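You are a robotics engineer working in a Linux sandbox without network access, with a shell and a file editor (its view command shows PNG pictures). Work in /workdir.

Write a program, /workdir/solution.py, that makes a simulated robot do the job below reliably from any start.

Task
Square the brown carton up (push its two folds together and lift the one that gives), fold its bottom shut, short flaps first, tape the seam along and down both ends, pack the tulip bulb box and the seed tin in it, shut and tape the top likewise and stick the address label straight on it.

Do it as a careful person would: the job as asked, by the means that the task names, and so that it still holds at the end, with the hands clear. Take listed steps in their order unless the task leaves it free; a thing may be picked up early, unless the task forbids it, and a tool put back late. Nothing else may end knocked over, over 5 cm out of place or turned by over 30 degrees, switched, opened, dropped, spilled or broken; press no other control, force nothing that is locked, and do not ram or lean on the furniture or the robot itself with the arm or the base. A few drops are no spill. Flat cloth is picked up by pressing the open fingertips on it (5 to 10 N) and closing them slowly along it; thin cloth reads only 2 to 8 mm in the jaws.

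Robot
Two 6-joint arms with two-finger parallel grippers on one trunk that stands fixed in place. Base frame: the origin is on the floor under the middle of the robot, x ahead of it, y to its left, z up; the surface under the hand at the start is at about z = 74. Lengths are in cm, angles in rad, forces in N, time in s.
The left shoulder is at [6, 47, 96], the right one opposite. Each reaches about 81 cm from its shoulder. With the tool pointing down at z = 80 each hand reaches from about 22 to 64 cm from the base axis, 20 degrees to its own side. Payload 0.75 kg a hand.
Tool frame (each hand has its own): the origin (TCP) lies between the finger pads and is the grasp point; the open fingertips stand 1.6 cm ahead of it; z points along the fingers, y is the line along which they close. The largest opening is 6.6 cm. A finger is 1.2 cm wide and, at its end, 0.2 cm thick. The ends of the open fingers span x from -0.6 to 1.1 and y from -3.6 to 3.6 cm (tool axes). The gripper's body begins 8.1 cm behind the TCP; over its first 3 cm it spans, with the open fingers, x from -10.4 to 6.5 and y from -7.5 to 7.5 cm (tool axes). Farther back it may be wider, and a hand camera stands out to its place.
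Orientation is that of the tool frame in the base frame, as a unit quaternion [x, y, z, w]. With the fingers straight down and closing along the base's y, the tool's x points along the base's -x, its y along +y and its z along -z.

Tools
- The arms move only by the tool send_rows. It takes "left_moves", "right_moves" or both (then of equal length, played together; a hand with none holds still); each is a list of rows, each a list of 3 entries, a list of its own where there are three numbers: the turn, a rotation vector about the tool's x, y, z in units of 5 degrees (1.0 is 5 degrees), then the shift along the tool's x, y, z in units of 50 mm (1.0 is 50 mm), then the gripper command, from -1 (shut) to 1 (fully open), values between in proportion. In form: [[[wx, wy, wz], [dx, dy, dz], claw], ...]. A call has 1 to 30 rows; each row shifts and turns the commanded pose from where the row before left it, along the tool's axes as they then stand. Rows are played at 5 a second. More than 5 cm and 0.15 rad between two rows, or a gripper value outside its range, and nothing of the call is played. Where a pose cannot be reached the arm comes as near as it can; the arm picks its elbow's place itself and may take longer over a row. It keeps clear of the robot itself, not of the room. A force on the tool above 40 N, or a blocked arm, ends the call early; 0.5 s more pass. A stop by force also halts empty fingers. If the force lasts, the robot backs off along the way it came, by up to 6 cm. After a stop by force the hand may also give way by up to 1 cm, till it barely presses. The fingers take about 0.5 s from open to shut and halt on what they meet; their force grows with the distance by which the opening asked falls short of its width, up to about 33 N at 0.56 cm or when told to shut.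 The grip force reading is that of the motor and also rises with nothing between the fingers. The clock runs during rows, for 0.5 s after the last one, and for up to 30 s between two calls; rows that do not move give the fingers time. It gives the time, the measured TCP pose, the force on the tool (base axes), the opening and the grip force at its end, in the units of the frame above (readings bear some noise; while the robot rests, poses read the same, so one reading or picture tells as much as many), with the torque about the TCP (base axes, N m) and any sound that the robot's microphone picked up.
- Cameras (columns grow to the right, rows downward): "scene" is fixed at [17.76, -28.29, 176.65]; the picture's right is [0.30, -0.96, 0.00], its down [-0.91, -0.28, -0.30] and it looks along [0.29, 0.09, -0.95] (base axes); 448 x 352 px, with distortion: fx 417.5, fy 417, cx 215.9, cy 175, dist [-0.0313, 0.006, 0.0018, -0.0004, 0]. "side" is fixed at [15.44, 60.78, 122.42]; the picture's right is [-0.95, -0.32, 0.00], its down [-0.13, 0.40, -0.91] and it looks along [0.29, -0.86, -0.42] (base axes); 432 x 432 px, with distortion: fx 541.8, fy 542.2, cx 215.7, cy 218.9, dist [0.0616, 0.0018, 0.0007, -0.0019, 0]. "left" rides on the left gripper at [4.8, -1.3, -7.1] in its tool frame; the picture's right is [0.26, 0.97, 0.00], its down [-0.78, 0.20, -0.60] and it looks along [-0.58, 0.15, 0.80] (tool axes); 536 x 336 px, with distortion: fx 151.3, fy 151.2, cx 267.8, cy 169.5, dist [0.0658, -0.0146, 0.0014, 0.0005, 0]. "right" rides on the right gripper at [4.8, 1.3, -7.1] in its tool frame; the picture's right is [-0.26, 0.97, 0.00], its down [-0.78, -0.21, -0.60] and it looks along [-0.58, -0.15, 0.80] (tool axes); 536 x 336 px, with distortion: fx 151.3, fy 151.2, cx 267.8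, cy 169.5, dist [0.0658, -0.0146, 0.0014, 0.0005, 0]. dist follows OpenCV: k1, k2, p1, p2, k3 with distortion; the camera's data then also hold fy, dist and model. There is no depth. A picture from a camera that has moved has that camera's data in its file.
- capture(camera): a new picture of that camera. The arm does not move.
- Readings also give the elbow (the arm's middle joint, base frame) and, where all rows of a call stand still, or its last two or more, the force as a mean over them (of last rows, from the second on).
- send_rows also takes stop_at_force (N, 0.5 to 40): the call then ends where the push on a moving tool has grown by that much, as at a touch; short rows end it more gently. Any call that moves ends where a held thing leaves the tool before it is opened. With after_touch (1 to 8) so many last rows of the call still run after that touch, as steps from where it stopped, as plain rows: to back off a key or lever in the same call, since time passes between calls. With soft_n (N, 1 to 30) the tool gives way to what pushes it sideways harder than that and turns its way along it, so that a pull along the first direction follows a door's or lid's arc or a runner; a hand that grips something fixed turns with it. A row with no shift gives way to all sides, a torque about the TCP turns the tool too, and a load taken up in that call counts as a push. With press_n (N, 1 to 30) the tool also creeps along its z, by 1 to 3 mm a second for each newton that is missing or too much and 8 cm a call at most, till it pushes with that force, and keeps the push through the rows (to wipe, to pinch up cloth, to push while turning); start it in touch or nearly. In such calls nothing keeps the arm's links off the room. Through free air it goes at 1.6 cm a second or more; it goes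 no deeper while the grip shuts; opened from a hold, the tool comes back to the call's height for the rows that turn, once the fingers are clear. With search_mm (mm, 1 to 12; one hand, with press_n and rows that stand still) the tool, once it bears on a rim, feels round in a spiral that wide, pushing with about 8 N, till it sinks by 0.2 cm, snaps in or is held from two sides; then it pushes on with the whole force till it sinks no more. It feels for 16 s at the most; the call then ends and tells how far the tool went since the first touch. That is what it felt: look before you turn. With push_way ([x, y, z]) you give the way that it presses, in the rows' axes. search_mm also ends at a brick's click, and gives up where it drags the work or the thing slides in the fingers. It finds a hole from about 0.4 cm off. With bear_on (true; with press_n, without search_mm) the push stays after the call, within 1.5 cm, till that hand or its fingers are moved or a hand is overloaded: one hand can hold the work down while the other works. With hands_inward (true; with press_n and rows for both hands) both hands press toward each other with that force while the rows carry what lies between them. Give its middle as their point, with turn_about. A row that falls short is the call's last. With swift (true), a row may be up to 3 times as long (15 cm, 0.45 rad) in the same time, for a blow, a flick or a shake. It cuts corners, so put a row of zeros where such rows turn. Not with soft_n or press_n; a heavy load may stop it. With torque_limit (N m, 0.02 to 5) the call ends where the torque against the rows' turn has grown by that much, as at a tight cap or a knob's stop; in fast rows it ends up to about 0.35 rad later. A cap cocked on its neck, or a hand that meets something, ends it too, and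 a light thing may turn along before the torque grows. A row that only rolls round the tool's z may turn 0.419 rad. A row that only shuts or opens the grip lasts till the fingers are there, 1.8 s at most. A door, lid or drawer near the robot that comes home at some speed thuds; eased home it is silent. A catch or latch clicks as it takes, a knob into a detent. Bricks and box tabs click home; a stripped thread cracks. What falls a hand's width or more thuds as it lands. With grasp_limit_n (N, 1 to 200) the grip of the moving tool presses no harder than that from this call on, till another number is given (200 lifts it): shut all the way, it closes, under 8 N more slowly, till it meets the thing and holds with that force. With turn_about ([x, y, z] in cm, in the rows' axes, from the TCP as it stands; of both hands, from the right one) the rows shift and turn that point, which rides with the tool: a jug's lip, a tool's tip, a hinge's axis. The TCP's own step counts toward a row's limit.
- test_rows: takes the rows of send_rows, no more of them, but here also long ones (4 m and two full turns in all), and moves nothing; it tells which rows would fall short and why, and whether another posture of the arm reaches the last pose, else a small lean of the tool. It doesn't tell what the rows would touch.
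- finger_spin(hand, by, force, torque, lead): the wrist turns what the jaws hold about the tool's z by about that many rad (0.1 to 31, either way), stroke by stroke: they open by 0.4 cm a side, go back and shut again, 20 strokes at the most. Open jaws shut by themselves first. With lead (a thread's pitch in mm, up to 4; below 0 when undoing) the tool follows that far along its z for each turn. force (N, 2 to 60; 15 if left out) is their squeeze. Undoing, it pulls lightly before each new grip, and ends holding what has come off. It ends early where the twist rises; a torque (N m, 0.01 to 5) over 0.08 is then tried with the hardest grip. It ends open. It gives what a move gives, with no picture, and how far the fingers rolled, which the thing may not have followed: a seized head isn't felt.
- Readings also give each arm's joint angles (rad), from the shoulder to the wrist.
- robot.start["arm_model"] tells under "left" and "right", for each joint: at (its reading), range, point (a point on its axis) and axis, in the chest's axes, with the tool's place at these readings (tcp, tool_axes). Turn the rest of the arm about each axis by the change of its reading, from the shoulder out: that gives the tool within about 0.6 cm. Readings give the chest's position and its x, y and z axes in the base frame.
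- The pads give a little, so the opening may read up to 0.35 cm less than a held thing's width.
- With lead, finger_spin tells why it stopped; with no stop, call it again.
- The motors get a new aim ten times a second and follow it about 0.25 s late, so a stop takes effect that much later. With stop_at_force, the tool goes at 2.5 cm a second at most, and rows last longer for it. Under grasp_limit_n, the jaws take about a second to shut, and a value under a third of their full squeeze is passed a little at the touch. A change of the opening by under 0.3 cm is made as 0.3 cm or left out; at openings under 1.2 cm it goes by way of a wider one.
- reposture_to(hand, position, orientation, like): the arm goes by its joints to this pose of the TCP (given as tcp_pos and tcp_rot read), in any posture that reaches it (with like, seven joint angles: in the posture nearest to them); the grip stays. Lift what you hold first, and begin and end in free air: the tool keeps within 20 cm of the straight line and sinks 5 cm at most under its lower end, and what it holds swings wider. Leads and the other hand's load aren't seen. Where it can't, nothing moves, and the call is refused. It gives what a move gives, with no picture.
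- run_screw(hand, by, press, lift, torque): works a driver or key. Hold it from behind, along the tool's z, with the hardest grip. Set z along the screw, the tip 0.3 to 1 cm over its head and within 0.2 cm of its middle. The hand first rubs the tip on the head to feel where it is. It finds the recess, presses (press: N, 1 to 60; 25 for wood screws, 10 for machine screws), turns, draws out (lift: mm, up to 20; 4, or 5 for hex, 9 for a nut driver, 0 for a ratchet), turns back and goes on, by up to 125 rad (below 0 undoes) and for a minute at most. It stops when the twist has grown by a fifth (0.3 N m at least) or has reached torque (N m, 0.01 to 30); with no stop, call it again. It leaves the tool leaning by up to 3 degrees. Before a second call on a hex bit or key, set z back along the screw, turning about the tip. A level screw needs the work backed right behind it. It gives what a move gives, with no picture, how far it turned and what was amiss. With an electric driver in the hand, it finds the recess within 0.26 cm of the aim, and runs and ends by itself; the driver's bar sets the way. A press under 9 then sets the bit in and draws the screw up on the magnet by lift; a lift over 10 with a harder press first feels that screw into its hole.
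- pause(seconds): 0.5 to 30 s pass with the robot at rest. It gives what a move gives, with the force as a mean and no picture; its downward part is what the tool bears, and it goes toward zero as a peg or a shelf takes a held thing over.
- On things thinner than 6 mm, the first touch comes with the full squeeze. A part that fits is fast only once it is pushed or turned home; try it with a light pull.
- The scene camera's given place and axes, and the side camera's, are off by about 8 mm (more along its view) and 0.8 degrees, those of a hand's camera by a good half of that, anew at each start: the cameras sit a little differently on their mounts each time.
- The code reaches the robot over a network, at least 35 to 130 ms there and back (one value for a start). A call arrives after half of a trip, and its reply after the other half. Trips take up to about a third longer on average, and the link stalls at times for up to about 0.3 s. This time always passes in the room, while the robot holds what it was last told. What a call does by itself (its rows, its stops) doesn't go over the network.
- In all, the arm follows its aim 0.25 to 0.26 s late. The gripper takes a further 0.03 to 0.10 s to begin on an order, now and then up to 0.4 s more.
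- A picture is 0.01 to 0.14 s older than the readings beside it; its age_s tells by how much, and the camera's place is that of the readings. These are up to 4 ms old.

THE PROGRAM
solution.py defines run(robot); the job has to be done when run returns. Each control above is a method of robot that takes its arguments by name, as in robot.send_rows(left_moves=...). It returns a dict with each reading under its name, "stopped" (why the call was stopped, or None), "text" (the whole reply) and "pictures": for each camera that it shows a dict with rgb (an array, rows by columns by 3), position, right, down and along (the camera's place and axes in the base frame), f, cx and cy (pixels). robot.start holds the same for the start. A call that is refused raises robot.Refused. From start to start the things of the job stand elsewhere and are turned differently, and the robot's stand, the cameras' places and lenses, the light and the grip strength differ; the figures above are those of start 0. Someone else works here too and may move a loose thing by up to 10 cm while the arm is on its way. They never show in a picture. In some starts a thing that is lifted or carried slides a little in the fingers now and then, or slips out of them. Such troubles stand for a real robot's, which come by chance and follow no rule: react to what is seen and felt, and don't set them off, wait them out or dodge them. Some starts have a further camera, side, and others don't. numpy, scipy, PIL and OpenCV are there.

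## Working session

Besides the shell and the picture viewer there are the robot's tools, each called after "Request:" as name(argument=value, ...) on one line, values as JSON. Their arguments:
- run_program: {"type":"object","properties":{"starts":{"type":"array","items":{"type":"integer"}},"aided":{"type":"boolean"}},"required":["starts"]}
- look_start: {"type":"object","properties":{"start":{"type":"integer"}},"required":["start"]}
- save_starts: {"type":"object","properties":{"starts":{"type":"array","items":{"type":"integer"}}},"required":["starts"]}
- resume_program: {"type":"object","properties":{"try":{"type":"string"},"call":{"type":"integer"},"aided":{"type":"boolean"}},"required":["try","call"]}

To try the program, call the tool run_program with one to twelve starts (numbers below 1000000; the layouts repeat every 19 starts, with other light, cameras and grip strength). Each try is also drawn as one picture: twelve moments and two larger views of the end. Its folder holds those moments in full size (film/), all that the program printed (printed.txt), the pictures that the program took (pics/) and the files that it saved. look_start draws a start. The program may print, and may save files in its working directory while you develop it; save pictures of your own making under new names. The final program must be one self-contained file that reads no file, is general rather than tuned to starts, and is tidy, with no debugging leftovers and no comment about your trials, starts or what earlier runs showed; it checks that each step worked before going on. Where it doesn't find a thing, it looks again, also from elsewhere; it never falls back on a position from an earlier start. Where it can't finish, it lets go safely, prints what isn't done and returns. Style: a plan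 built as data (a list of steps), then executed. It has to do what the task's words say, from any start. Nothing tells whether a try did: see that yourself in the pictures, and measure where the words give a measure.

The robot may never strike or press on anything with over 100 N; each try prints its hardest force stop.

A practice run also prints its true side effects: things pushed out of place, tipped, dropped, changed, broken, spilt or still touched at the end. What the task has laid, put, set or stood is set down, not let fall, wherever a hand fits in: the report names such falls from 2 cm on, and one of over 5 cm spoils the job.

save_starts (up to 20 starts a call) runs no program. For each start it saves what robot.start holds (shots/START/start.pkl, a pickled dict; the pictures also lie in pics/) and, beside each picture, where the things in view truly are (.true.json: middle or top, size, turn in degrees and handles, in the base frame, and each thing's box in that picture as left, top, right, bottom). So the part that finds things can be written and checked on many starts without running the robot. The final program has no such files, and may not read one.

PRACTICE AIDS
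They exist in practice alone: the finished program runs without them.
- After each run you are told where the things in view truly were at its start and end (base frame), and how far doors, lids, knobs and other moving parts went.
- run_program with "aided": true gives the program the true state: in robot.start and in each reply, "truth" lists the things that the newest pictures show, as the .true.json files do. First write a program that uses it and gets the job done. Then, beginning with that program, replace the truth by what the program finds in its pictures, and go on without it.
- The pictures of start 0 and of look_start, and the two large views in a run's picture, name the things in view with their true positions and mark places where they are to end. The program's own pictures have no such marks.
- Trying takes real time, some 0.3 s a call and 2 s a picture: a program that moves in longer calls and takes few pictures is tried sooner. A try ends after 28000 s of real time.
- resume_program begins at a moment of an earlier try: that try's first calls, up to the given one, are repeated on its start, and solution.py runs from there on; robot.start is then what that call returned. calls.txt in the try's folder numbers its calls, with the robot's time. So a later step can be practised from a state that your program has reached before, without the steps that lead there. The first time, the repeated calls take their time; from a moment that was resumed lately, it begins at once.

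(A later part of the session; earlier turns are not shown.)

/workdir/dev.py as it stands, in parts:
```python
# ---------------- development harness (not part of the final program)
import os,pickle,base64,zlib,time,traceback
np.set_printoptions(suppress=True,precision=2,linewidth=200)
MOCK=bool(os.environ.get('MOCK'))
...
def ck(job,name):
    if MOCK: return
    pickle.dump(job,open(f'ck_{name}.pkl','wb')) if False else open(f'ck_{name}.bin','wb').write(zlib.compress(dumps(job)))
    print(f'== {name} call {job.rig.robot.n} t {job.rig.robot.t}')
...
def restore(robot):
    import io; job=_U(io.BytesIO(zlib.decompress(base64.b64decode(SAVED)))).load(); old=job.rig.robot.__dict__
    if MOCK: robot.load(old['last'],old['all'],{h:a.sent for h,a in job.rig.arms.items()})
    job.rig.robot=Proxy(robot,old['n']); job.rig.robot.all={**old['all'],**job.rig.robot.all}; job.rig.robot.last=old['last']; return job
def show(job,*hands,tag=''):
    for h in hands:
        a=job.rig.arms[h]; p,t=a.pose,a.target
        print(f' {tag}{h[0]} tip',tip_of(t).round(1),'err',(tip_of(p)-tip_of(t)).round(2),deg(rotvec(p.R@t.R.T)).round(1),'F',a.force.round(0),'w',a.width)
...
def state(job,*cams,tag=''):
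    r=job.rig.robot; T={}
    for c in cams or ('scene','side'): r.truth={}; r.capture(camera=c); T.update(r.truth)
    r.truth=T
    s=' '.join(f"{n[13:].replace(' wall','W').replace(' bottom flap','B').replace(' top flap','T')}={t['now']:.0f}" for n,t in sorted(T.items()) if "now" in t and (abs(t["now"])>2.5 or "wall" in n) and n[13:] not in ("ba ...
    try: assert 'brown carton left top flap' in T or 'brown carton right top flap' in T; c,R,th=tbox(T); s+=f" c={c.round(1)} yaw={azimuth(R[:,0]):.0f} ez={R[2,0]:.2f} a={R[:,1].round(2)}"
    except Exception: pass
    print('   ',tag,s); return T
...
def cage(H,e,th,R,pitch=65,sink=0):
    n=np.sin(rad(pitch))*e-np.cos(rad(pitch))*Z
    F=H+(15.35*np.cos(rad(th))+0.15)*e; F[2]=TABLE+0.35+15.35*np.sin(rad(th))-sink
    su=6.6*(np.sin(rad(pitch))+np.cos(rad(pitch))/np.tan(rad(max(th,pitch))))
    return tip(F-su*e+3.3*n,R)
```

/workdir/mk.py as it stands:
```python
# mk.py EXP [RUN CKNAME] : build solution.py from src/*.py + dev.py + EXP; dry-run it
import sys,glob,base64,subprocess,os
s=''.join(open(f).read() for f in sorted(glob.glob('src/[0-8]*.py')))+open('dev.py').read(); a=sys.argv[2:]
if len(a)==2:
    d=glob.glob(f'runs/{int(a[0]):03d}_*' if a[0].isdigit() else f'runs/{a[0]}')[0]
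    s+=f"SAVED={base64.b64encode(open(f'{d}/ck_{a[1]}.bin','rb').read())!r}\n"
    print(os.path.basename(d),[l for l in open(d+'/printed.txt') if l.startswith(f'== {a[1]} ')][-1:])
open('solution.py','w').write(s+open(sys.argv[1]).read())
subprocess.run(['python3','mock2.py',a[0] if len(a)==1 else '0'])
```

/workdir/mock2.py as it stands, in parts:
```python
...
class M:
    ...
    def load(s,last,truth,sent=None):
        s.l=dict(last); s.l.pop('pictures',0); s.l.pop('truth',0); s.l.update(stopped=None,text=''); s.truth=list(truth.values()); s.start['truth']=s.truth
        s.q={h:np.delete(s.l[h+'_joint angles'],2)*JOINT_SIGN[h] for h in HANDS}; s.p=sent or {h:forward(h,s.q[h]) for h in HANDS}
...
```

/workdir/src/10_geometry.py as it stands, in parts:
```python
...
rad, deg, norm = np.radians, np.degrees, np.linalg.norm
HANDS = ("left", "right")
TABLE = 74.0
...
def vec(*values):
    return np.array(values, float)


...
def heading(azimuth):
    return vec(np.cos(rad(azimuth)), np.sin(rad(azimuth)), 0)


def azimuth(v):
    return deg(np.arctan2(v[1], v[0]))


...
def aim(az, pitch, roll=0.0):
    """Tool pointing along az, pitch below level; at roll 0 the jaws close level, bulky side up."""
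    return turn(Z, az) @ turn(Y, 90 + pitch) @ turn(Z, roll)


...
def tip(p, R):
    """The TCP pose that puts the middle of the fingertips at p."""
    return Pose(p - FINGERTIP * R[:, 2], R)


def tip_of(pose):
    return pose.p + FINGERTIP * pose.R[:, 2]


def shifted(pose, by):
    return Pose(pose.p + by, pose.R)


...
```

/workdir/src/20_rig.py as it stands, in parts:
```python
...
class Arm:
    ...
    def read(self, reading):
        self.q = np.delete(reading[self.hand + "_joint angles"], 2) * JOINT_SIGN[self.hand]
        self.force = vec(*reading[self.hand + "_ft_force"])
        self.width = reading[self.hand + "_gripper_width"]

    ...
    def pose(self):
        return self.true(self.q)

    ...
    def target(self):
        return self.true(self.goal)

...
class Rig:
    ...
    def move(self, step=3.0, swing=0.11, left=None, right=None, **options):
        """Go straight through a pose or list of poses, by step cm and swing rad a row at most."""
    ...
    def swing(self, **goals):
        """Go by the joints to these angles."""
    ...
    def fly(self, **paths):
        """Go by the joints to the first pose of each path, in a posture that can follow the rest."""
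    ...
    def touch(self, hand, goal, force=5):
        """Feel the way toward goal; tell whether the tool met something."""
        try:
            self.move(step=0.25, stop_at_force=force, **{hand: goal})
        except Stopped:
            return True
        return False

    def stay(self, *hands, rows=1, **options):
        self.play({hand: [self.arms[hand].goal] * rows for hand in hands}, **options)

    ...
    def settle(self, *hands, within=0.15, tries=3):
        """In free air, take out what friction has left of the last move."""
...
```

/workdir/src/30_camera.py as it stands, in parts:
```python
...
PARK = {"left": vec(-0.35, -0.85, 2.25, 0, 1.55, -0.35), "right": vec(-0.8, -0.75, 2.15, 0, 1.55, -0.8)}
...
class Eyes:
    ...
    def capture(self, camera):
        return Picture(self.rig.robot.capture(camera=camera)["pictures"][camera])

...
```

Request:
resume_program(try="028_start4", call=61, aided=true)

```text
start 4: the program ran to its end; ended at 117 s after 18 calls; force stops 0; side effects: order carton is still touched; picture: runs/032_start4/film.png
truly, at the start (base frame, cm): brown carton middle [36.9, -9.4, 74.2], turned -96.0 degrees; tulip bulb box middle [34.3, 11.4, 77.5], turned -30.0 degrees; brown carton inside top [32.4, -8.9, 81.8], turned -96.0 degrees; seed tin middle [30.4, 23.0, 77.7], turned 141.0 degrees; address label middle [55.1, 17.2, 81.5], turned -88.0 degrees; brown carton left wall middle [37.2, -6.4, 74.8], turned to 2.0 degrees (shut 90.0, open 0.0); brown carton left bottom flap middle [28.8, -5.5, 74.8], turned to 0.0 degrees (shut 90.0, open 0.0); brown carton front bottom flap middle [28.0, -8.4, 74.2], turned to 0.0 degrees (shut 90.0, open 0.0); brown carton back wall middle [35.3, -24.3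, 75.1], turned to 178.0 degrees (shut 90.0, open 0.0); brown carton left top flap middle [45.6, -7.3, 74.8], turned to 0.0 degrees (shut 90.0, open 0.0); brown carton back bottom flap middle [26.4, -23.3, 75.1], turned to 0.0 degrees (shut 90.0, open 0.0); brown carton front top flap middle [45.7, -10.3, 74.2], turned to 0.0 degrees (shut 90.0, open 0.0); brown carton right wall middle [35.0, -27.3, 74.4], turned to 2.0 degrees (shut 90.0, open 0.0); brown carton back top flap middle [44.1, -25.2, 75.1], turned to 0.0 degrees (shut 90.0, open 0.0); brown carton right bottom flap middle [26.5, -26.4, 74.4], turned to -0.0 degrees (shut 90.0, open 0.0); label feeder middle [57.7, 17.3, 77.7], turned -88.0 degrees
truly, at the end (base frame, cm): brown carton middle [35.8, -8.8, 77.6], turned -89.0 degrees; tulip bulb box middle [41.5, 23.2, 77.5], turned -40.0 degrees; brown carton inside top [31.3, -10.1, 85.2], turned -89.0 degrees; seed tin middle [30.4, 23.0, 77.7], turned 141.0 degrees; address label middle [55.1, 17.2, 81.5], turned -88.0 degrees; brown carton left wall middle [35.7, -5.9, 78.7], turned to 2.0 degrees (shut 90.0, open 0.0); brown carton right wall middle [36.1, -26.7, 75.1], turned to 2.0 degrees (shut 90.0, open 0.0); brown carton left bottom flap middle [27.2, -6.1, 78.6], turned to -0.0 degrees (shut 90.0, open 0.0); brown carton left top flap middle [44.2, -5.8, 78.8], turned to -0.0 degrees (shut 90.0, open 0.0); brown carton right bottom flap middle [27.6, -26.8, 75.0], turned to 0.3 degrees (shut 90.0, open 0.0); brown carton back wall middle [36.0, -23.8, 76.2], turned to 178.0 degrees (shut 90.0, open 0.0); brown carton front bottom flap middle [26.9, -9.0, 77.5], turned to -0.0 degrees (shut 90.0, open 0.0); brown carton front top flap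 middle [44.7, -8.7, 77.7], turned to 0.4 degrees (shut 90.0, open 0.0); brown carton back bottom flap middle [27.2, -23.9, 76.1], turned to 0.0 degrees (shut 90.0, open 0.0); brown carton right top flap middle [44.6, -26.5, 75.2], turned to 0.4 degrees (shut 90.0, open 0.0); brown carton back top flap middle [44.9, -23.6, 76.3], turned to 0.0 degrees (shut 90.0, open 0.0)
truly, parts that move: brown carton left wall turns from 90 (shut) to 0 (open) degrees: 2 at the start, 2 to 2 on the way, 2 at the end; brown carton left bottom flap turns from 90 (shut) to 0 (open) degrees: 0 at the start, 0 to 0 on the way, -0 at the end; brown carton front bottom flap turns from 90 (shut) to 0 (open) degrees: 0 at the start, 0 to 0 on the way, -0 at the end; brown carton back wall turns from 90 (shut) to 0 (open) degrees: 178 at the start, 178 to 178 on the way, 178 at the end; brown carton left top flap turns from 90 (shut) to 0 (open) degrees: 0 at the start, 0 to 0 on the way, -0 at the end; brown carton back bottom flap turns from 90 (shut) to 0 (open) degrees: 0 at the start, 0 to 0 on the way, 0 at the end; brown carton front top flap turns from 90 (shut) to 0 (open) degrees: 0 at the start, 0 to 0.5 on the way, 0.4 at the end; brown carton right wall turns from 90 (shut) to 0 (open) degrees: 2 at the start, 2 to 2 on the way, 2 at the end
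55 95 0.02471427360734424 -0.0843618256112535
 l tip [37.9  2.1 74. ] err [1.01 0.62 0.19] [ 0.3 -1.9  0.2] F [ 1. 16.  0.] w 0.0
 r tip [ 34.1 -34.6  76.2] err [0.66 1.02 0.46] [ 2.7 -1.1 -2. ] F [ -1. -15.  -3.] w 0.0
     leftW=2 c=[ 36.7 -15.   75.9] yaw=-97 ez=0.06 a=[ 0.99 -0.13  0.  ]
```

```bash
cd /workdir
cat > e.py <<'E'
@safe
def run(robot):
    job=restore(robot); rig=job.rig; r=rig.robot; T=r.all; rig.left.grip=rig.right.grip=-1
    t=T['brown carton left wall']; yaw=azimuth(vec(*t['axis']))+90; e=heading(yaw); L=vec(*t['centre'][:2],TABLE)-7.7*e; F=L+36.6*e; H=L+21.38*e
    l=lambda d,z,p=66:tip(L+d*e+z*Z,aim(yaw,p,-90)); rr=lambda d,z,p=92:tip(F+(d+.3+(p-80)*0.015)*e+z*Z,aim(yaw+180,p,90))
    rig.fly(left=[l(-1.2,12),l(-1.5,0),l(8,0,50)],right=[rr(1.2,12),rr(1.2,0),cage(H+8*e,e,135,aim(yaw+180,65,90))])
    rig.move(left=l(-0.8,3),right=rr(1.2,3)); rig.settle(*HANDS)
    rig.move(left=l(-0.8,1.2),right=rr(1.2,1.2),step=.4)
    rig.touch('left',l(-0.8,-1.5),7); rig.stay('left',rows=2,push={'left':-10*Z}); rig.touch('right',rr(1.2,-1.5),7)
    zl=rig.left.target.p[2]-l(0,0).p[2]; zr=rig.right.pose.p[2]-rr(0,0).p[2]
    if MOCK: zl=zr=0
    d=(tip_of(rig.left.target)-L)@e+0.3; L=L+d*e; F=F+d*e; H=H+d*e
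    rig.move(right=rr(-0.3,zr+.1),step=0.3)
    rig.stay(*HANDS,rows=6,push={'left':11*e-10*Z,'right':-13*e})
    rig.move(right=rr(-0.3,1.8),step=0.4); show(job,*HANDS); ck(job,'lift')
    def th(tag):
        r.capture(camera='scene'); v=r.all['brown carton left wall']['now']; print(tag,v,rig.right.force.round(),end='; '); return v>4
    for p in range(88,59,-4):
        rig.move(right=rr(-0.3,1.8,p),swing=0.02)
        if th(p): return
    rig.move(right=rr(-0.3,1.8,92),swing=0.02)
    if th('back'): return
    for p in (70,74,78,62,58):
        rig.move(left=l(-0.3,zl,p),swing=0.02)
        if th(('L',p)): return
E
python3 mk.py e.py 28 clear
```

```text
mock ok, calls 26 rows 184 min room 0.353
028_start4 ['== clear call 61 t 93.7\n']
```

Request:
resume_program(try="028_start4", call=61, aided=true)

```text
start 4: the program ran to its end; ended at 114 s after 14 calls; force stops 0; side effects: order carton is still touched; order carton back is still touched; order carton left is still touched; picture: runs/033_start4/film.png
truly, at the start (base frame, cm): brown carton middle [36.9, -9.4, 74.2], turned -96.0 degrees; tulip bulb box middle [34.3, 11.4, 77.5], turned -30.0 degrees; brown carton inside top [32.4, -8.9, 81.8], turned -96.0 degrees; seed tin middle [30.4, 23.0, 77.7], turned 141.0 degrees; address label middle [55.1, 17.2, 81.5], turned -88.0 degrees; brown carton left wall middle [37.2, -6.4, 74.8], turned to 2.0 degrees (shut 90.0, open 0.0); brown carton left bottom flap middle [28.8, -5.5, 74.8], turned to 0.0 degrees (shut 90.0, open 0.0); brown carton front bottom flap middle [28.0, -8.4, 74.2], turned to 0.0 degrees (shut 90.0, open 0.0); brown carton back wall middle [35.3, -24.3, 75.1], turned to 178.0 degrees (shut 90.0, open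 0.0); brown carton left top flap middle [45.6, -7.3, 74.8], turned to 0.0 degrees (shut 90.0, open 0.0); brown carton back bottom flap middle [26.4, -23.3, 75.1], turned to 0.0 degrees (shut 90.0, open 0.0); brown carton front top flap middle [45.7, -10.3, 74.2], turned to 0.0 degrees (shut 90.0, open 0.0); brown carton right wall middle [35.0, -27.3, 74.4], turned to 2.0 degrees (shut 90.0, open 0.0); brown carton back top flap middle [44.1, -25.2, 75.1], turned to 0.0 degrees (shut 90.0, open 0.0); brown carton right bottom flap middle [26.5, -26.4, 74.4], turned to -0.0 degrees (shut 90.0, open 0.0); label feeder middle [57.7, 17.3, 77.7], turned -88.0 degrees
truly, at the end (base frame, cm): tulip bulb box middle [41.5, 23.2, 77.5], turned -40.0 degrees; brown carton inside top [33.1, -7.8, 82.0], turned -98.0 degrees; seed tin middle [30.4, 23.0, 77.7], turned 141.0 degrees; address label middle [55.1, 17.2, 81.5], turned -88.0 degrees; brown carton left wall middle [38.0, -5.2, 76.1], turned to 9.8 degrees (shut 90.0, open 0.0); brown carton right wall middle [35.1, -26.1, 75.3], turned to 9.8 degrees (shut 90.0, open 0.0); brown carton back wall middle [35.6, -23.0, 77.1], turned to 170.2 degrees (shut 90.0, open 0.0); brown carton right top flap middle [43.6, -27.2, 75.4], turned to 0.3 degrees (shut 90.0, open 0.0); brown carton left bottom flap middle [29.5, -4.1, 76.1], turned to -0.0 degrees (shut 90.0, open 0.0); brown carton left top flap middle [46.4, -6.4, 76.0], turned to -0.0 degrees (shut 90.0, open 0.0); brown carton right bottom flap middle [26.7, -24.9, 75.3], turned to -0.0 degrees (shut 90.0, open 0.0); brown carton back top flap middle [44.4, -24.2, 77.1], turned to 0.0 degrees (shut 90.0, open 0.0); brown carton front bottom flap middle [28.7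, -7.1, 74.3], turned to -0.0 degrees (shut 90.0, open 0.0); brown carton front top flap middle [46.3, -9.5, 74.4], turned to 0.4 degrees (shut 90.0, open 0.0); brown carton back bottom flap middle [26.8, -21.8, 77.1], turned to -0.0 degrees (shut 90.0, open 0.0); red tape gun middle [47.1, -46.5, 76.9], turned 25.0 degrees
truly, parts that move: brown carton left wall turns from 90 (shut) to 0 (open) degrees: 2 at the start, 2 to 9.8 on the way, 9.8 at the end; brown carton left bottom flap turns from 90 (shut) to 0 (open) degrees: 0 at the start, 0 to 0 on the way, -0 at the end; brown carton front bottom flap turns from 90 (shut) to 0 (open) degrees: 0 at the start, 0 to 0 on the way, -0 at the end; brown carton back wall turns from 90 (shut) to 0 (open) degrees: 178 at the start, 170.2 to 178 on the way, 170.2 at the end; brown carton left top flap turns from 90 (shut) to 0 (open) degrees: 0 at the start, 0 to 0 on the way, -0 at the end; brown carton back bottom flap turns from 90 (shut) to 0 (open) degrees: 0 at the start, 0 to 0 on the way, -0 at the end; brown carton front top flap turns from 90 (shut) to 0 (open) degrees: 0 at the start, 0 to 0.4 on the way, 0.4 at the end; brown carton right wall turns from 90 (shut) to 0 (open) degrees: 2 at the start, 2 to 9.8 on the way, 9.8 at the end
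 l tip [38.3  1.7 74.1] err [0.7  0.43 0.26] [-0.5  0.6  1.2] F [ 3. 28.  1.] w 0.0
 r tip [ 34.  -35.1  75.8] err [0.6  0.96 0.41] [ 2.6 -1.1 -1.9] F [ -3. -24.  -2.] w 0.0
== lift call 73 t 112.8
88 9.8 [  2. -22.   1.];
```

```bash
cd /workdir
cat > e.py <<'E'
@safe
def run(robot):
    job=restore(robot); rig=job.rig; r=rig.robot; T=r.all
    P=rig.left.target; yaw=azimuth(P.R[:,2]); e=heading(yaw); L=tip_of(P)+0.3*e; zl=L[2]-TABLE; L[2]=TABLE; H=L+21.38*e; RR=aim(yaw+180,65,90); RV=aim(yaw+180,88,90)
    l=lambda d,z,p=66:tip(L+d*e+z*Z,aim(yaw,p,-90))
    dist=lambda:print('d',norm(tip_of(rig.left.pose)-tip_of(rig.right.pose)).round(2))
    arc=lambda x,d=0:tip(H+(15.35*np.cos(rad(x))+0.45+d)*e+(15.35*np.sin(rad(x))-0.6)*Z,RV); dist()
    for th0,th1,P in ((15,35,6),(40,60,3)):
        A=np.arange(th0,th1+1,5)
        rig.move(left=[l(-0.3,zl,np.interp(x,(35,60),(66,55))) for x in A],right=[arc(x) for x in A],step=1,push={'left':0.8*P*e-8*Z,'right':-P*e}); show(job,*HANDS); state(job,'scene'); dist()
    rig.move(right=[arc(x) for x in (50,40)]+[arc(35,3)],step=1.5,push={'right':0*e}); state(job,'scene')
    rig.right.grip=1
    rig.move(right=[shifted(arc(35,3),8*Z),shifted(cage(H,e,22,RR),1.5*e+9*Z)]); state(job,'scene'); ck(job,'half')
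    rig.move(right=[shifted(cage(H,e,22,RR),1.5*e),cage(H,e,22,RR)],step=1.5); show(job,'right'); state(job,'scene')
    for th0,th1,P in ((30,55,4),(60,80,3)):
        A=np.arange(th0,th1+1,5)
        rig.move(left=[l(-0.3,zl,np.interp(x,(55,80),(55,48))) for x in A],right=[cage(H,e,x,RR) for x in A],step=1,push={'left':0.8*P*e-6*Z,'right':-P*e}); show(job,*HANDS); state(job,'scene')
    s=8
    rig.move(left=l(-0.3,zl+.6,48),push={'left':2*e})
    rig.move(left=l(-0.3+s,zl+.6,48),right=cage(H+s*e,e,80,RR),step=1); H=H+s*e; show(job,*HANDS); state(job,'scene')
    rig.stay('right',rows=2,push={'right':-3*e-7*Z})
    rig.move(left=[l(4,2,48),l(-2,20,48)],push={'left':0*e}); state(job,'scene')
    for A in (np.arange(85,111,5),np.arange(115,136,5)):
        rig.move(right=[cage(H,e,x,RR) for x in A],step=1,hold=2); show(job,'right'); state(job,'scene')
    rig.move(right=[cage(H,e,x,RR) for x in np.arange(130,89,-5)],step=1,push={'right':0*e}); state(job,'scene')
    P=rig.right.target; rig.move(right=shifted(P,-8*P.R[:,2])); state(job,'scene'); rig.swing(**PARK); state(job,'scene'); ck(job,'tube')
E
sed -i "s/assert 'brown carton left top flap' in T or 'brown carton right top flap' in T; //" dev.py; sed -i '1,/^import os/s/^import os,pickle/import warnings; warnings.simplefilter("ignore")\nimport os,pickle/' dev.py
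python3 mk.py e.py 33 lift
```

```text
mock ok, calls 16 rows 204 min room 0.31
033_start4 ['== lift call 73 t 112.8\n']
```

Request:
resume_program(try="033_start4", call=73, aided=true)

```text
start 4: the program ran to its end; ended at 152 s after 30 calls; force stops 0; side effects: none; picture: runs/034_start4/film.png
truly, at the start (base frame, cm): brown carton middle [36.9, -9.4, 74.2], turned -96.0 degrees; tulip bulb box middle [34.3, 11.4, 77.5], turned -30.0 degrees; brown carton inside top [32.4, -8.9, 81.8], turned -96.0 degrees; seed tin middle [30.4, 23.0, 77.7], turned 141.0 degrees; address label middle [55.1, 17.2, 81.5], turned -88.0 degrees; brown carton left wall middle [37.2, -6.4, 74.8], turned to 2.0 degrees (shut 90.0, open 0.0); brown carton left bottom flap middle [28.8, -5.5, 74.8], turned to 0.0 degrees (shut 90.0, open 0.0); brown carton front bottom flap middle [28.0, -8.4, 74.2], turned to 0.0 degrees (shut 90.0, open 0.0); brown carton back wall middle [35.3, -24.3, 75.1], turned to 178.0 degrees (shut 90.0, open 0.0); brown carton left top flap middle [45.6, -7.3, 74.8], turned to 0.0 degrees (shut 90.0, open 0.0); brown carton back bottom flap middle [26.4, -23.3, 75.1], turned to 0.0 degrees (shut 90.0, open 0.0); brown carton front top flap middle [45.7, -10.3, 74.2], turned to 0.0 degrees (shut 90.0, open 0.0); brown carton right wall middle [35.0, -27.3, 74.4], turned to 2.0 degrees (shut 90.0, open 0.0); brown carton back top flap middle [44.1, -25.2, 75.1], turned to 0.0 degrees (shut 90.0, open 0.0); brown carton right bottom flap middle [26.5, -26.4, 74.4], turned to -0.0 degrees (shut 90.0, open 0.0); label feeder middle [57.7, 17.3, 77.7], turned -88.0 degrees
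truly, at the end (base frame, cm): tulip bulb box middle [41.5, 23.2, 77.5], turned -40.0 degrees; brown carton inside top [32.2, -9.7, 81.8], turned -94.0 degrees; seed tin middle [30.4, 23.0, 77.7], turned 141.0 degrees; address label middle [55.1, 17.2, 81.5], turned -88.0 degrees
truly, parts that move: brown carton left wall turns from 90 (shut) to 0 (open) degrees: 2 at the start, 2 to 62.4 on the way, 11.1 at the end; brown carton left bottom flap turns from 90 (shut) to 0 (open) degrees: 0 at the start, 0 to 0 on the way, 0 at the end; brown carton front bottom flap turns from 90 (shut) to 0 (open) degrees: 0 at the start, 0 to 0 on the way, 0 at the end; brown carton back wall turns from 90 (shut) to 0 (open) degrees: 178 at the start, 117.6 to 178 on the way, 168.9 at the end; brown carton left top flap turns from 90 (shut) to 0 (open) degrees: 0 at the start, 0 to 0 on the way, 0 at the end; brown carton back bottom flap turns from 90 (shut) to 0 (open) degrees: 0 at the start, 0 to 0 on the way, -0 at the end; brown carton front top flap turns from 90 (shut) to 0 (open) degrees: 0 at the start, 0 to 0.4 on the way, 0.4 at the end; brown carton right wall turns from 90 (shut) to 0 (open) degrees: 2 at the start, 2 to 62.4 on the way, 11.1 at the end
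d 36.62
 l tip [38.3  1.7 74.1] err [ 0.16 -0.05  0.29] [-0.3  0.   0.2] F [-2. 13.  0.] w 0.0
 r tip [ 35.3 -32.8  82.2] err [0.61 1.15 1.03] [ 3.4 -1.5 -2. ] F [ 0. -8. -1.] w 0.0
     leftW=40 c=[ 36.8 -14.6  79.2] yaw=-95 ez=-0.02 a=[ 1.   -0.09  0.  ]
d 34.63
 l tip [38.3  1.7 74.1] err [-0.4  -0.36  0.01] [ 0.7 -1.  -1.2] F [ 6. -0. -2.] w 0.0
 r tip [ 35.7 -28.   86.7] err [0.14 0.83 1.01] [ 2.4 -1.1 -0.6] F [-1. -4. -1.] w 0.0
     leftW=62 c=[ 36.6 -12.4  81.4] yaw=-95 ez=0.01 a=[ 1.   -0.09  0.  ]
d 31.67
     leftW=19 c=[ 36.2 -16.4  76.8] yaw=-94 ez=0.00 a=[ 1.   -0.07  0.  ]
     leftW=19 c=[ 36.2 -16.4  76.8] yaw=-94 ez=0.00 a=[ 1.   -0.07  0.  ]
== half call 81 t 122.1
 r tip [ 35.6 -29.9  78.7] err [0.74 0.17 0.64] [ 0.6 -1.2 -0.5] F [-2. -1.  1.] w 6.56
     leftW=12 c=[ 36.2 -16.6  76. ] yaw=-94 ez=0.00 a=[ 1.   -0.07  0.  ]
 l tip [38.3  1.7 74.1] err [-1.12 -1.17  0.33] [-0.3 -0.3 -1.2] F [ 4. -1. -3.] w 0.0
 r tip [ 36.  -24.5  85.5] err [-0.04  1.39  1.19] [ 2.1 -0.7 -0.1] F [ 0.  1. -3.] w 6.56
     leftW=12 c=[ 36.2 -17.   76. ] yaw=-94 ez=0.00 a=[ 1.   -0.07  0.  ]
 l tip [38.3  1.7 74.1] err [-0.84 -1.43  0.98] [-0.5 -1.3 -1.8] F [ 2. -2.  0.] w 0.0
 r tip [ 36.5 -19.2  88.1] err [-0.33  1.13  0.93] [ 2.  -0.4  0.1] F [-4. -2.  0.] w 6.56
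     leftW=12 c=[ 36.2 -17.4  76. ] yaw=-95 ez=0.00 a=[ 1.   -0.08  0.  ]
 l tip [37.6 -6.2 74.7] err [-0.47 -2.01  2.15] [-2.4 -0.5  0.1] F [-4.  6.  2.] w 0.0
 r tip [ 35.8 -27.2  88.1] err [-0.18  1.33  1.05] [ 1.9 -0.7 -0.2] F [ 4.  3. -2.] w 6.56
     leftW=12 c=[ 36.2 -17.4  76. ] yaw=-95 ez=0.00 a=[ 1.   -0.08  0.  ]
     leftW=11 c=[ 36.1 -17.3  75.9] yaw=-94 ez=0.00 a=[ 1.   -0.07  0.  ]
 r tip [ 36.4 -20.8  87.4] err [-0.43  0.52  0.15] [-0.5 -0.3  1.2] F [-2. -2.  1.] w 6.56
     leftW=11 c=[ 36.1 -17.3  75.9] yaw=-94 ez=0.00 a=[ 1.   -0.07  0.  ]
 r tip [ 36.7 -17.   83.8] err [-0.37  0.53  0.06] [-0.1 -0.1  0.9] F [-4. -3.  2.] w 6.56
     leftW=11 c=[ 36.1 -17.3  75.9] yaw=-94 ez=0.00 a=[ 1.   -0.07  0.  ]
     leftW=11 c=[ 36.1 -17.3  75.9] yaw=-94 ez=0.00 a=[ 1.   -0.07  0.  ]
     leftW=11 c=[ 36.1 -17.3  75.9] yaw=-94 ez=0.00 a=[ 1.   -0.07  0.  ]
     
== tube call 103 t 151.7
```

```bash
cd /workdir
python3 - <<'E'
s=open('e.py').read()
s=s.replace("((15,35,6),(40,60,3))","((15,35,4),(40,80,1.5))").replace("np.interp(x,(35,60),(66,55))","np.interp(x,(35,75),(66,46))").replace("np.sin(rad(x))-0.6)*Z","np.sin(rad(x))-1.0)*Z")
s=s.replace("[arc(x) for x in (50,40)]+[arc(35,3)]","[arc(x) for x in (70,60,50,40)]+[arc(30,2)]").replace("shifted(arc(35,3),8*Z),shifted(cage(H,e,22,RR),1.5*e+9*Z)","shifted(arc(30,3),8*Z),shifted(cage(H,e,24,RR),2.2*e-9*RR[:,2])")
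s=s.replace("[shifted(cage(H,e,22,RR),1.5*e),cage(H,e,22,RR)]","[shifted(cage(H,e,24,RR),2.2*e),cage(H,e,26,RR)]")
s=s.replace("((30,55,4),(60,80,3))","((30,55,2),(60,80,1.5))").replace("np.interp(x,(55,80),(55,48))","46").replace(",48)",",46)").replace("{'left':2*e}","{'left':0.5*e}").replace("-3*e-7*Z","-2*e-6*Z")
open('e.py','w').write(s)
E
python3 mk.py e.py 33 lift
```

```text
mock ok, calls 16 rows 223 min room 0.308
033_start4 ['== lift call 73 t 112.8\n']
```

Request:
resume_program(try="033_start4", call=73, aided=true)

```text
start 4: the program ran to its end; ended at 139 s after 19 calls; force stops 0; side effects: none; picture: runs/035_start4/film.png
truly, at the start (base frame, cm): brown carton middle [36.9, -9.4, 74.2], turned -96.0 degrees; tulip bulb box middle [34.3, 11.4, 77.5], turned -30.0 degrees; brown carton inside top [32.4, -8.9, 81.8], turned -96.0 degrees; seed tin middle [30.4, 23.0, 77.7], turned 141.0 degrees; address label middle [55.1, 17.2, 81.5], turned -88.0 degrees; brown carton left wall middle [37.2, -6.4, 74.8], turned to 2.0 degrees (shut 90.0, open 0.0); brown carton left bottom flap middle [28.8, -5.5, 74.8], turned to 0.0 degrees (shut 90.0, open 0.0); brown carton front bottom flap middle [28.0, -8.4, 74.2], turned to 0.0 degrees (shut 90.0, open 0.0); brown carton back wall middle [35.3, -24.3, 75.1], turned to 178.0 degrees (shut 90.0, open 0.0); brown carton left top flap middle [45.6, -7.3, 74.8], turned to 0.0 degrees (shut 90.0, open 0.0); brown carton back bottom flap middle [26.4, -23.3, 75.1], turned to 0.0 degrees (shut 90.0, open 0.0); brown carton front top flap middle [45.7, -10.3, 74.2], turned to 0.0 degrees (shut 90.0, open 0.0); brown carton right wall middle [35.0, -27.3, 74.4], turned to 2.0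 degrees (shut 90.0, open 0.0); brown carton back top flap middle [44.1, -25.2, 75.1], turned to 0.0 degrees (shut 90.0, open 0.0); brown carton right bottom flap middle [26.5, -26.4, 74.4], turned to -0.0 degrees (shut 90.0, open 0.0); label feeder middle [57.7, 17.3, 77.7], turned -88.0 degrees
truly, at the end (base frame, cm): brown carton middle [36.5, -10.7, 74.2], turned -101.0 degrees; tulip bulb box middle [41.5, 23.2, 77.5], turned -40.0 degrees; brown carton inside top [32.1, -9.9, 81.8], turned -101.0 degrees; seed tin middle [30.4, 23.0, 77.7], turned 141.0 degrees; address label middle [55.1, 17.2, 81.5], turned -88.0 degrees; brown carton back wall middle [34.0, -24.0, 81.1], turned to 154.2 degrees (shut 90.0, open 0.0); brown carton left wall middle [37.2, -7.0, 77.8], turned to 25.8 degrees (shut 90.0, open 0.0); brown carton back top flap middle [42.7, -25.6, 81.1], turned to 0.1 degrees (shut 90.0, open 0.0); brown carton left bottom flap middle [28.8, -5.4, 77.8], turned to 0.1 degrees (shut 90.0, open 0.0); brown carton right wall middle [33.3, -27.8, 77.5], turned to 25.8 degrees (shut 90.0, open 0.0); brown carton right top flap middle [41.6, -29.3, 77.5], turned to 0.5 degrees (shut 90.0, open 0.0); brown carton back bottom flap middle [25.3, -22.4, 81.1], turned to 0.1 degrees (shut 90.0, open 0.0); brown carton left top flap middle [45.5, -8.5, 77.8], turned to 0.1 degrees (shut 90.0, open 0.0); brown carton right bottom flap middle [24.9, -26.2, 77.5], turned to -0.0 degrees (shut 90.0, open 0.0); brown carton front bottom flap middle [27.7, -9.1, 74.3], turned to 1.1 degrees (shut 90.0, open 0.0); brown carton front top flap middle [45.2, -12.4, 74.2], turned to 1.0 degrees (shut 90.0, open 0.0)
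truly, parts that move: brown carton left wall turns from 90 (shut) to 0 (open) degrees: 2 at the start, 2 to 82.2 on the way, 25.8 at the end; brown carton left bottom flap turns from 90 (shut) to 0 (open) degrees: 0 at the start, 0 to 0.1 on the way, 0.1 at the end; brown carton front bottom flap turns from 90 (shut) to 0 (open) degrees: 0 at the start, 0 to 1.1 on the way, 1.1 at the end; brown carton back wall turns from 90 (shut) to 0 (open) degrees: 178 at the start, 97.8 to 178 on the way, 154.2 at the end; brown carton left top flap turns from 90 (shut) to 0 (open) degrees: 0 at the start, 0 to 0.1 on the way, 0.1 at the end; brown carton back bottom flap turns from 90 (shut) to 0 (open) degrees: 0 at the start, 0 to 0.1 on the way, 0.1 at the end; brown carton front top flap turns from 90 (shut) to 0 (open) degrees: 0 at the start, 0 to 1 on the way, 1 at the end; brown carton right wall turns from 90 (shut) to 0 (open) degrees: 2 at the start, 2 to 82.2 on the way, 25.8 at the end
d 36.62
 l tip [38.3  1.7 74.1] err [ 0.12 -0.17  0.43] [ 0.2 -0.3 -0.5] F [-4. 12.  0.] w 0.0
 r tip [ 35.3 -32.8  81.8] err [0.56 0.62 0.78] [ 2.4 -1.2 -1.5] F [-0. -6. -1.] w 0.0
     leftW=36 c=[ 36.8 -15.   78.9] yaw=-95 ez=-0.02 a=[ 1.   -0.09  0.  ]
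d 34.84
 l tip [38.3  1.7 74.1] err [-0.16 -0.29  0.3 ] [ 0.9 -2.  -1.7] F [1. 1. 0.] w 0.0
 r tip [ 36.2 -23.   88.1] err [0.3  0.38 0.64] [ 1.  -0.7 -0.2] F [-3. -5.  0.] w 0.0
     leftW=82 c=[ 36.9 -10.   82. ] yaw=-95 ez=-0.02 a=[ 1.   -0.09  0.  ]
d 28.07
     leftW=27 c=[ 36.5 -15.6  77.8] yaw=-95 ez=0.00 a=[ 1.   -0.08  0.  ]
     leftW=27 c=[ 36.5 -15.6  77.8] yaw=-95 ez=0.00 a=[ 1.   -0.08  0.  ]
== half call 81 t 124.6
 r tip [ 35.6 -29.5  79.7] err [0.64 0.05 0.57] [ 0.5 -0.9 -0.5] F [-3. -2.  1.] w 6.58
     leftW=26 c=[ 36.6 -15.6  77.7] yaw=-95 ez=0.00 a=[ 1.   -0.08  0.  ]
 l tip [38.3  1.7 74.1] err [-0.37 -0.58  0.46] [-0.  -1.3 -1.2] F [0. 1. 0.] w 0.0
 r tip [ 36.  -24.5  85.5] err [0.25 0.52 0.86] [ 1.4 -1.  -0.4] F [ 0. -1. -3.] w 6.6
     leftW=56 c=[ 36.6 -13.2  81.2] yaw=-95 ez=0.02 a=[ 1.   -0.08  0.01]
 l tip [38.3  1.7 74.1] err [0.14 0.11 0.28] [ 0.3 -1.4 -0.9] F [ 1.  4. -2.] w 0.0
 r tip [ 36.5 -19.2  88.1] err [ 0.52 -0.09  0.83] [ 0.9 -1.  -0.8] F [-4. -6.  3.] w 6.6
     leftW=74 c=[ 37.2 -10.1  82.5] yaw=-95 ez=0.06 a=[ 1.   -0.08  0.01]
 l tip [37.6 -6.2 74.7] err [1.46 0.33 0.58] [-0.7 -0.6  1.6] F [-6. 12. -3.] w 0.0
 r tip [ 35.8 -27.2  88.1] err [0.67 0.16 1.34] [ 1.6 -1.6 -1.5] F [ 2. -6.  5.] w 6.6
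     leftW=76 c=[ 37.3 -17.9  83.2] yaw=-96 ez=0.03 a=[ 0.99 -0.11  0.06]
FAIL Stopped('stopped in row 9 (left hand): the arm was blocked (hand on something outside); the commanded pose is now the measured one') [676, 279] rig.move(left=[l(4,2,46),l(-2,20,46)],push={'left':0*e}); state(job,'s
```

```bash
cd /workdir && ls && wc -l src/*.py dev.py mk.py e.py
```

```text
a1.py
a2.py
a3.py
a4.py
a5.py
body.py
core.py
dev.py
e.py
lay.py
lib0.py
mk.py
mock.py
mock2.py
pics
reg.py
runs
shots
solution.py
src
start0
sv.py
t1.py
t2.py
tools_m.py
v
vt.py
  156 src/10_geometry.py
  193 src/20_rig.py
  223 src/30_camera.py
   81 dev.py
    9 mk.py
   26 e.py
  688 total
```

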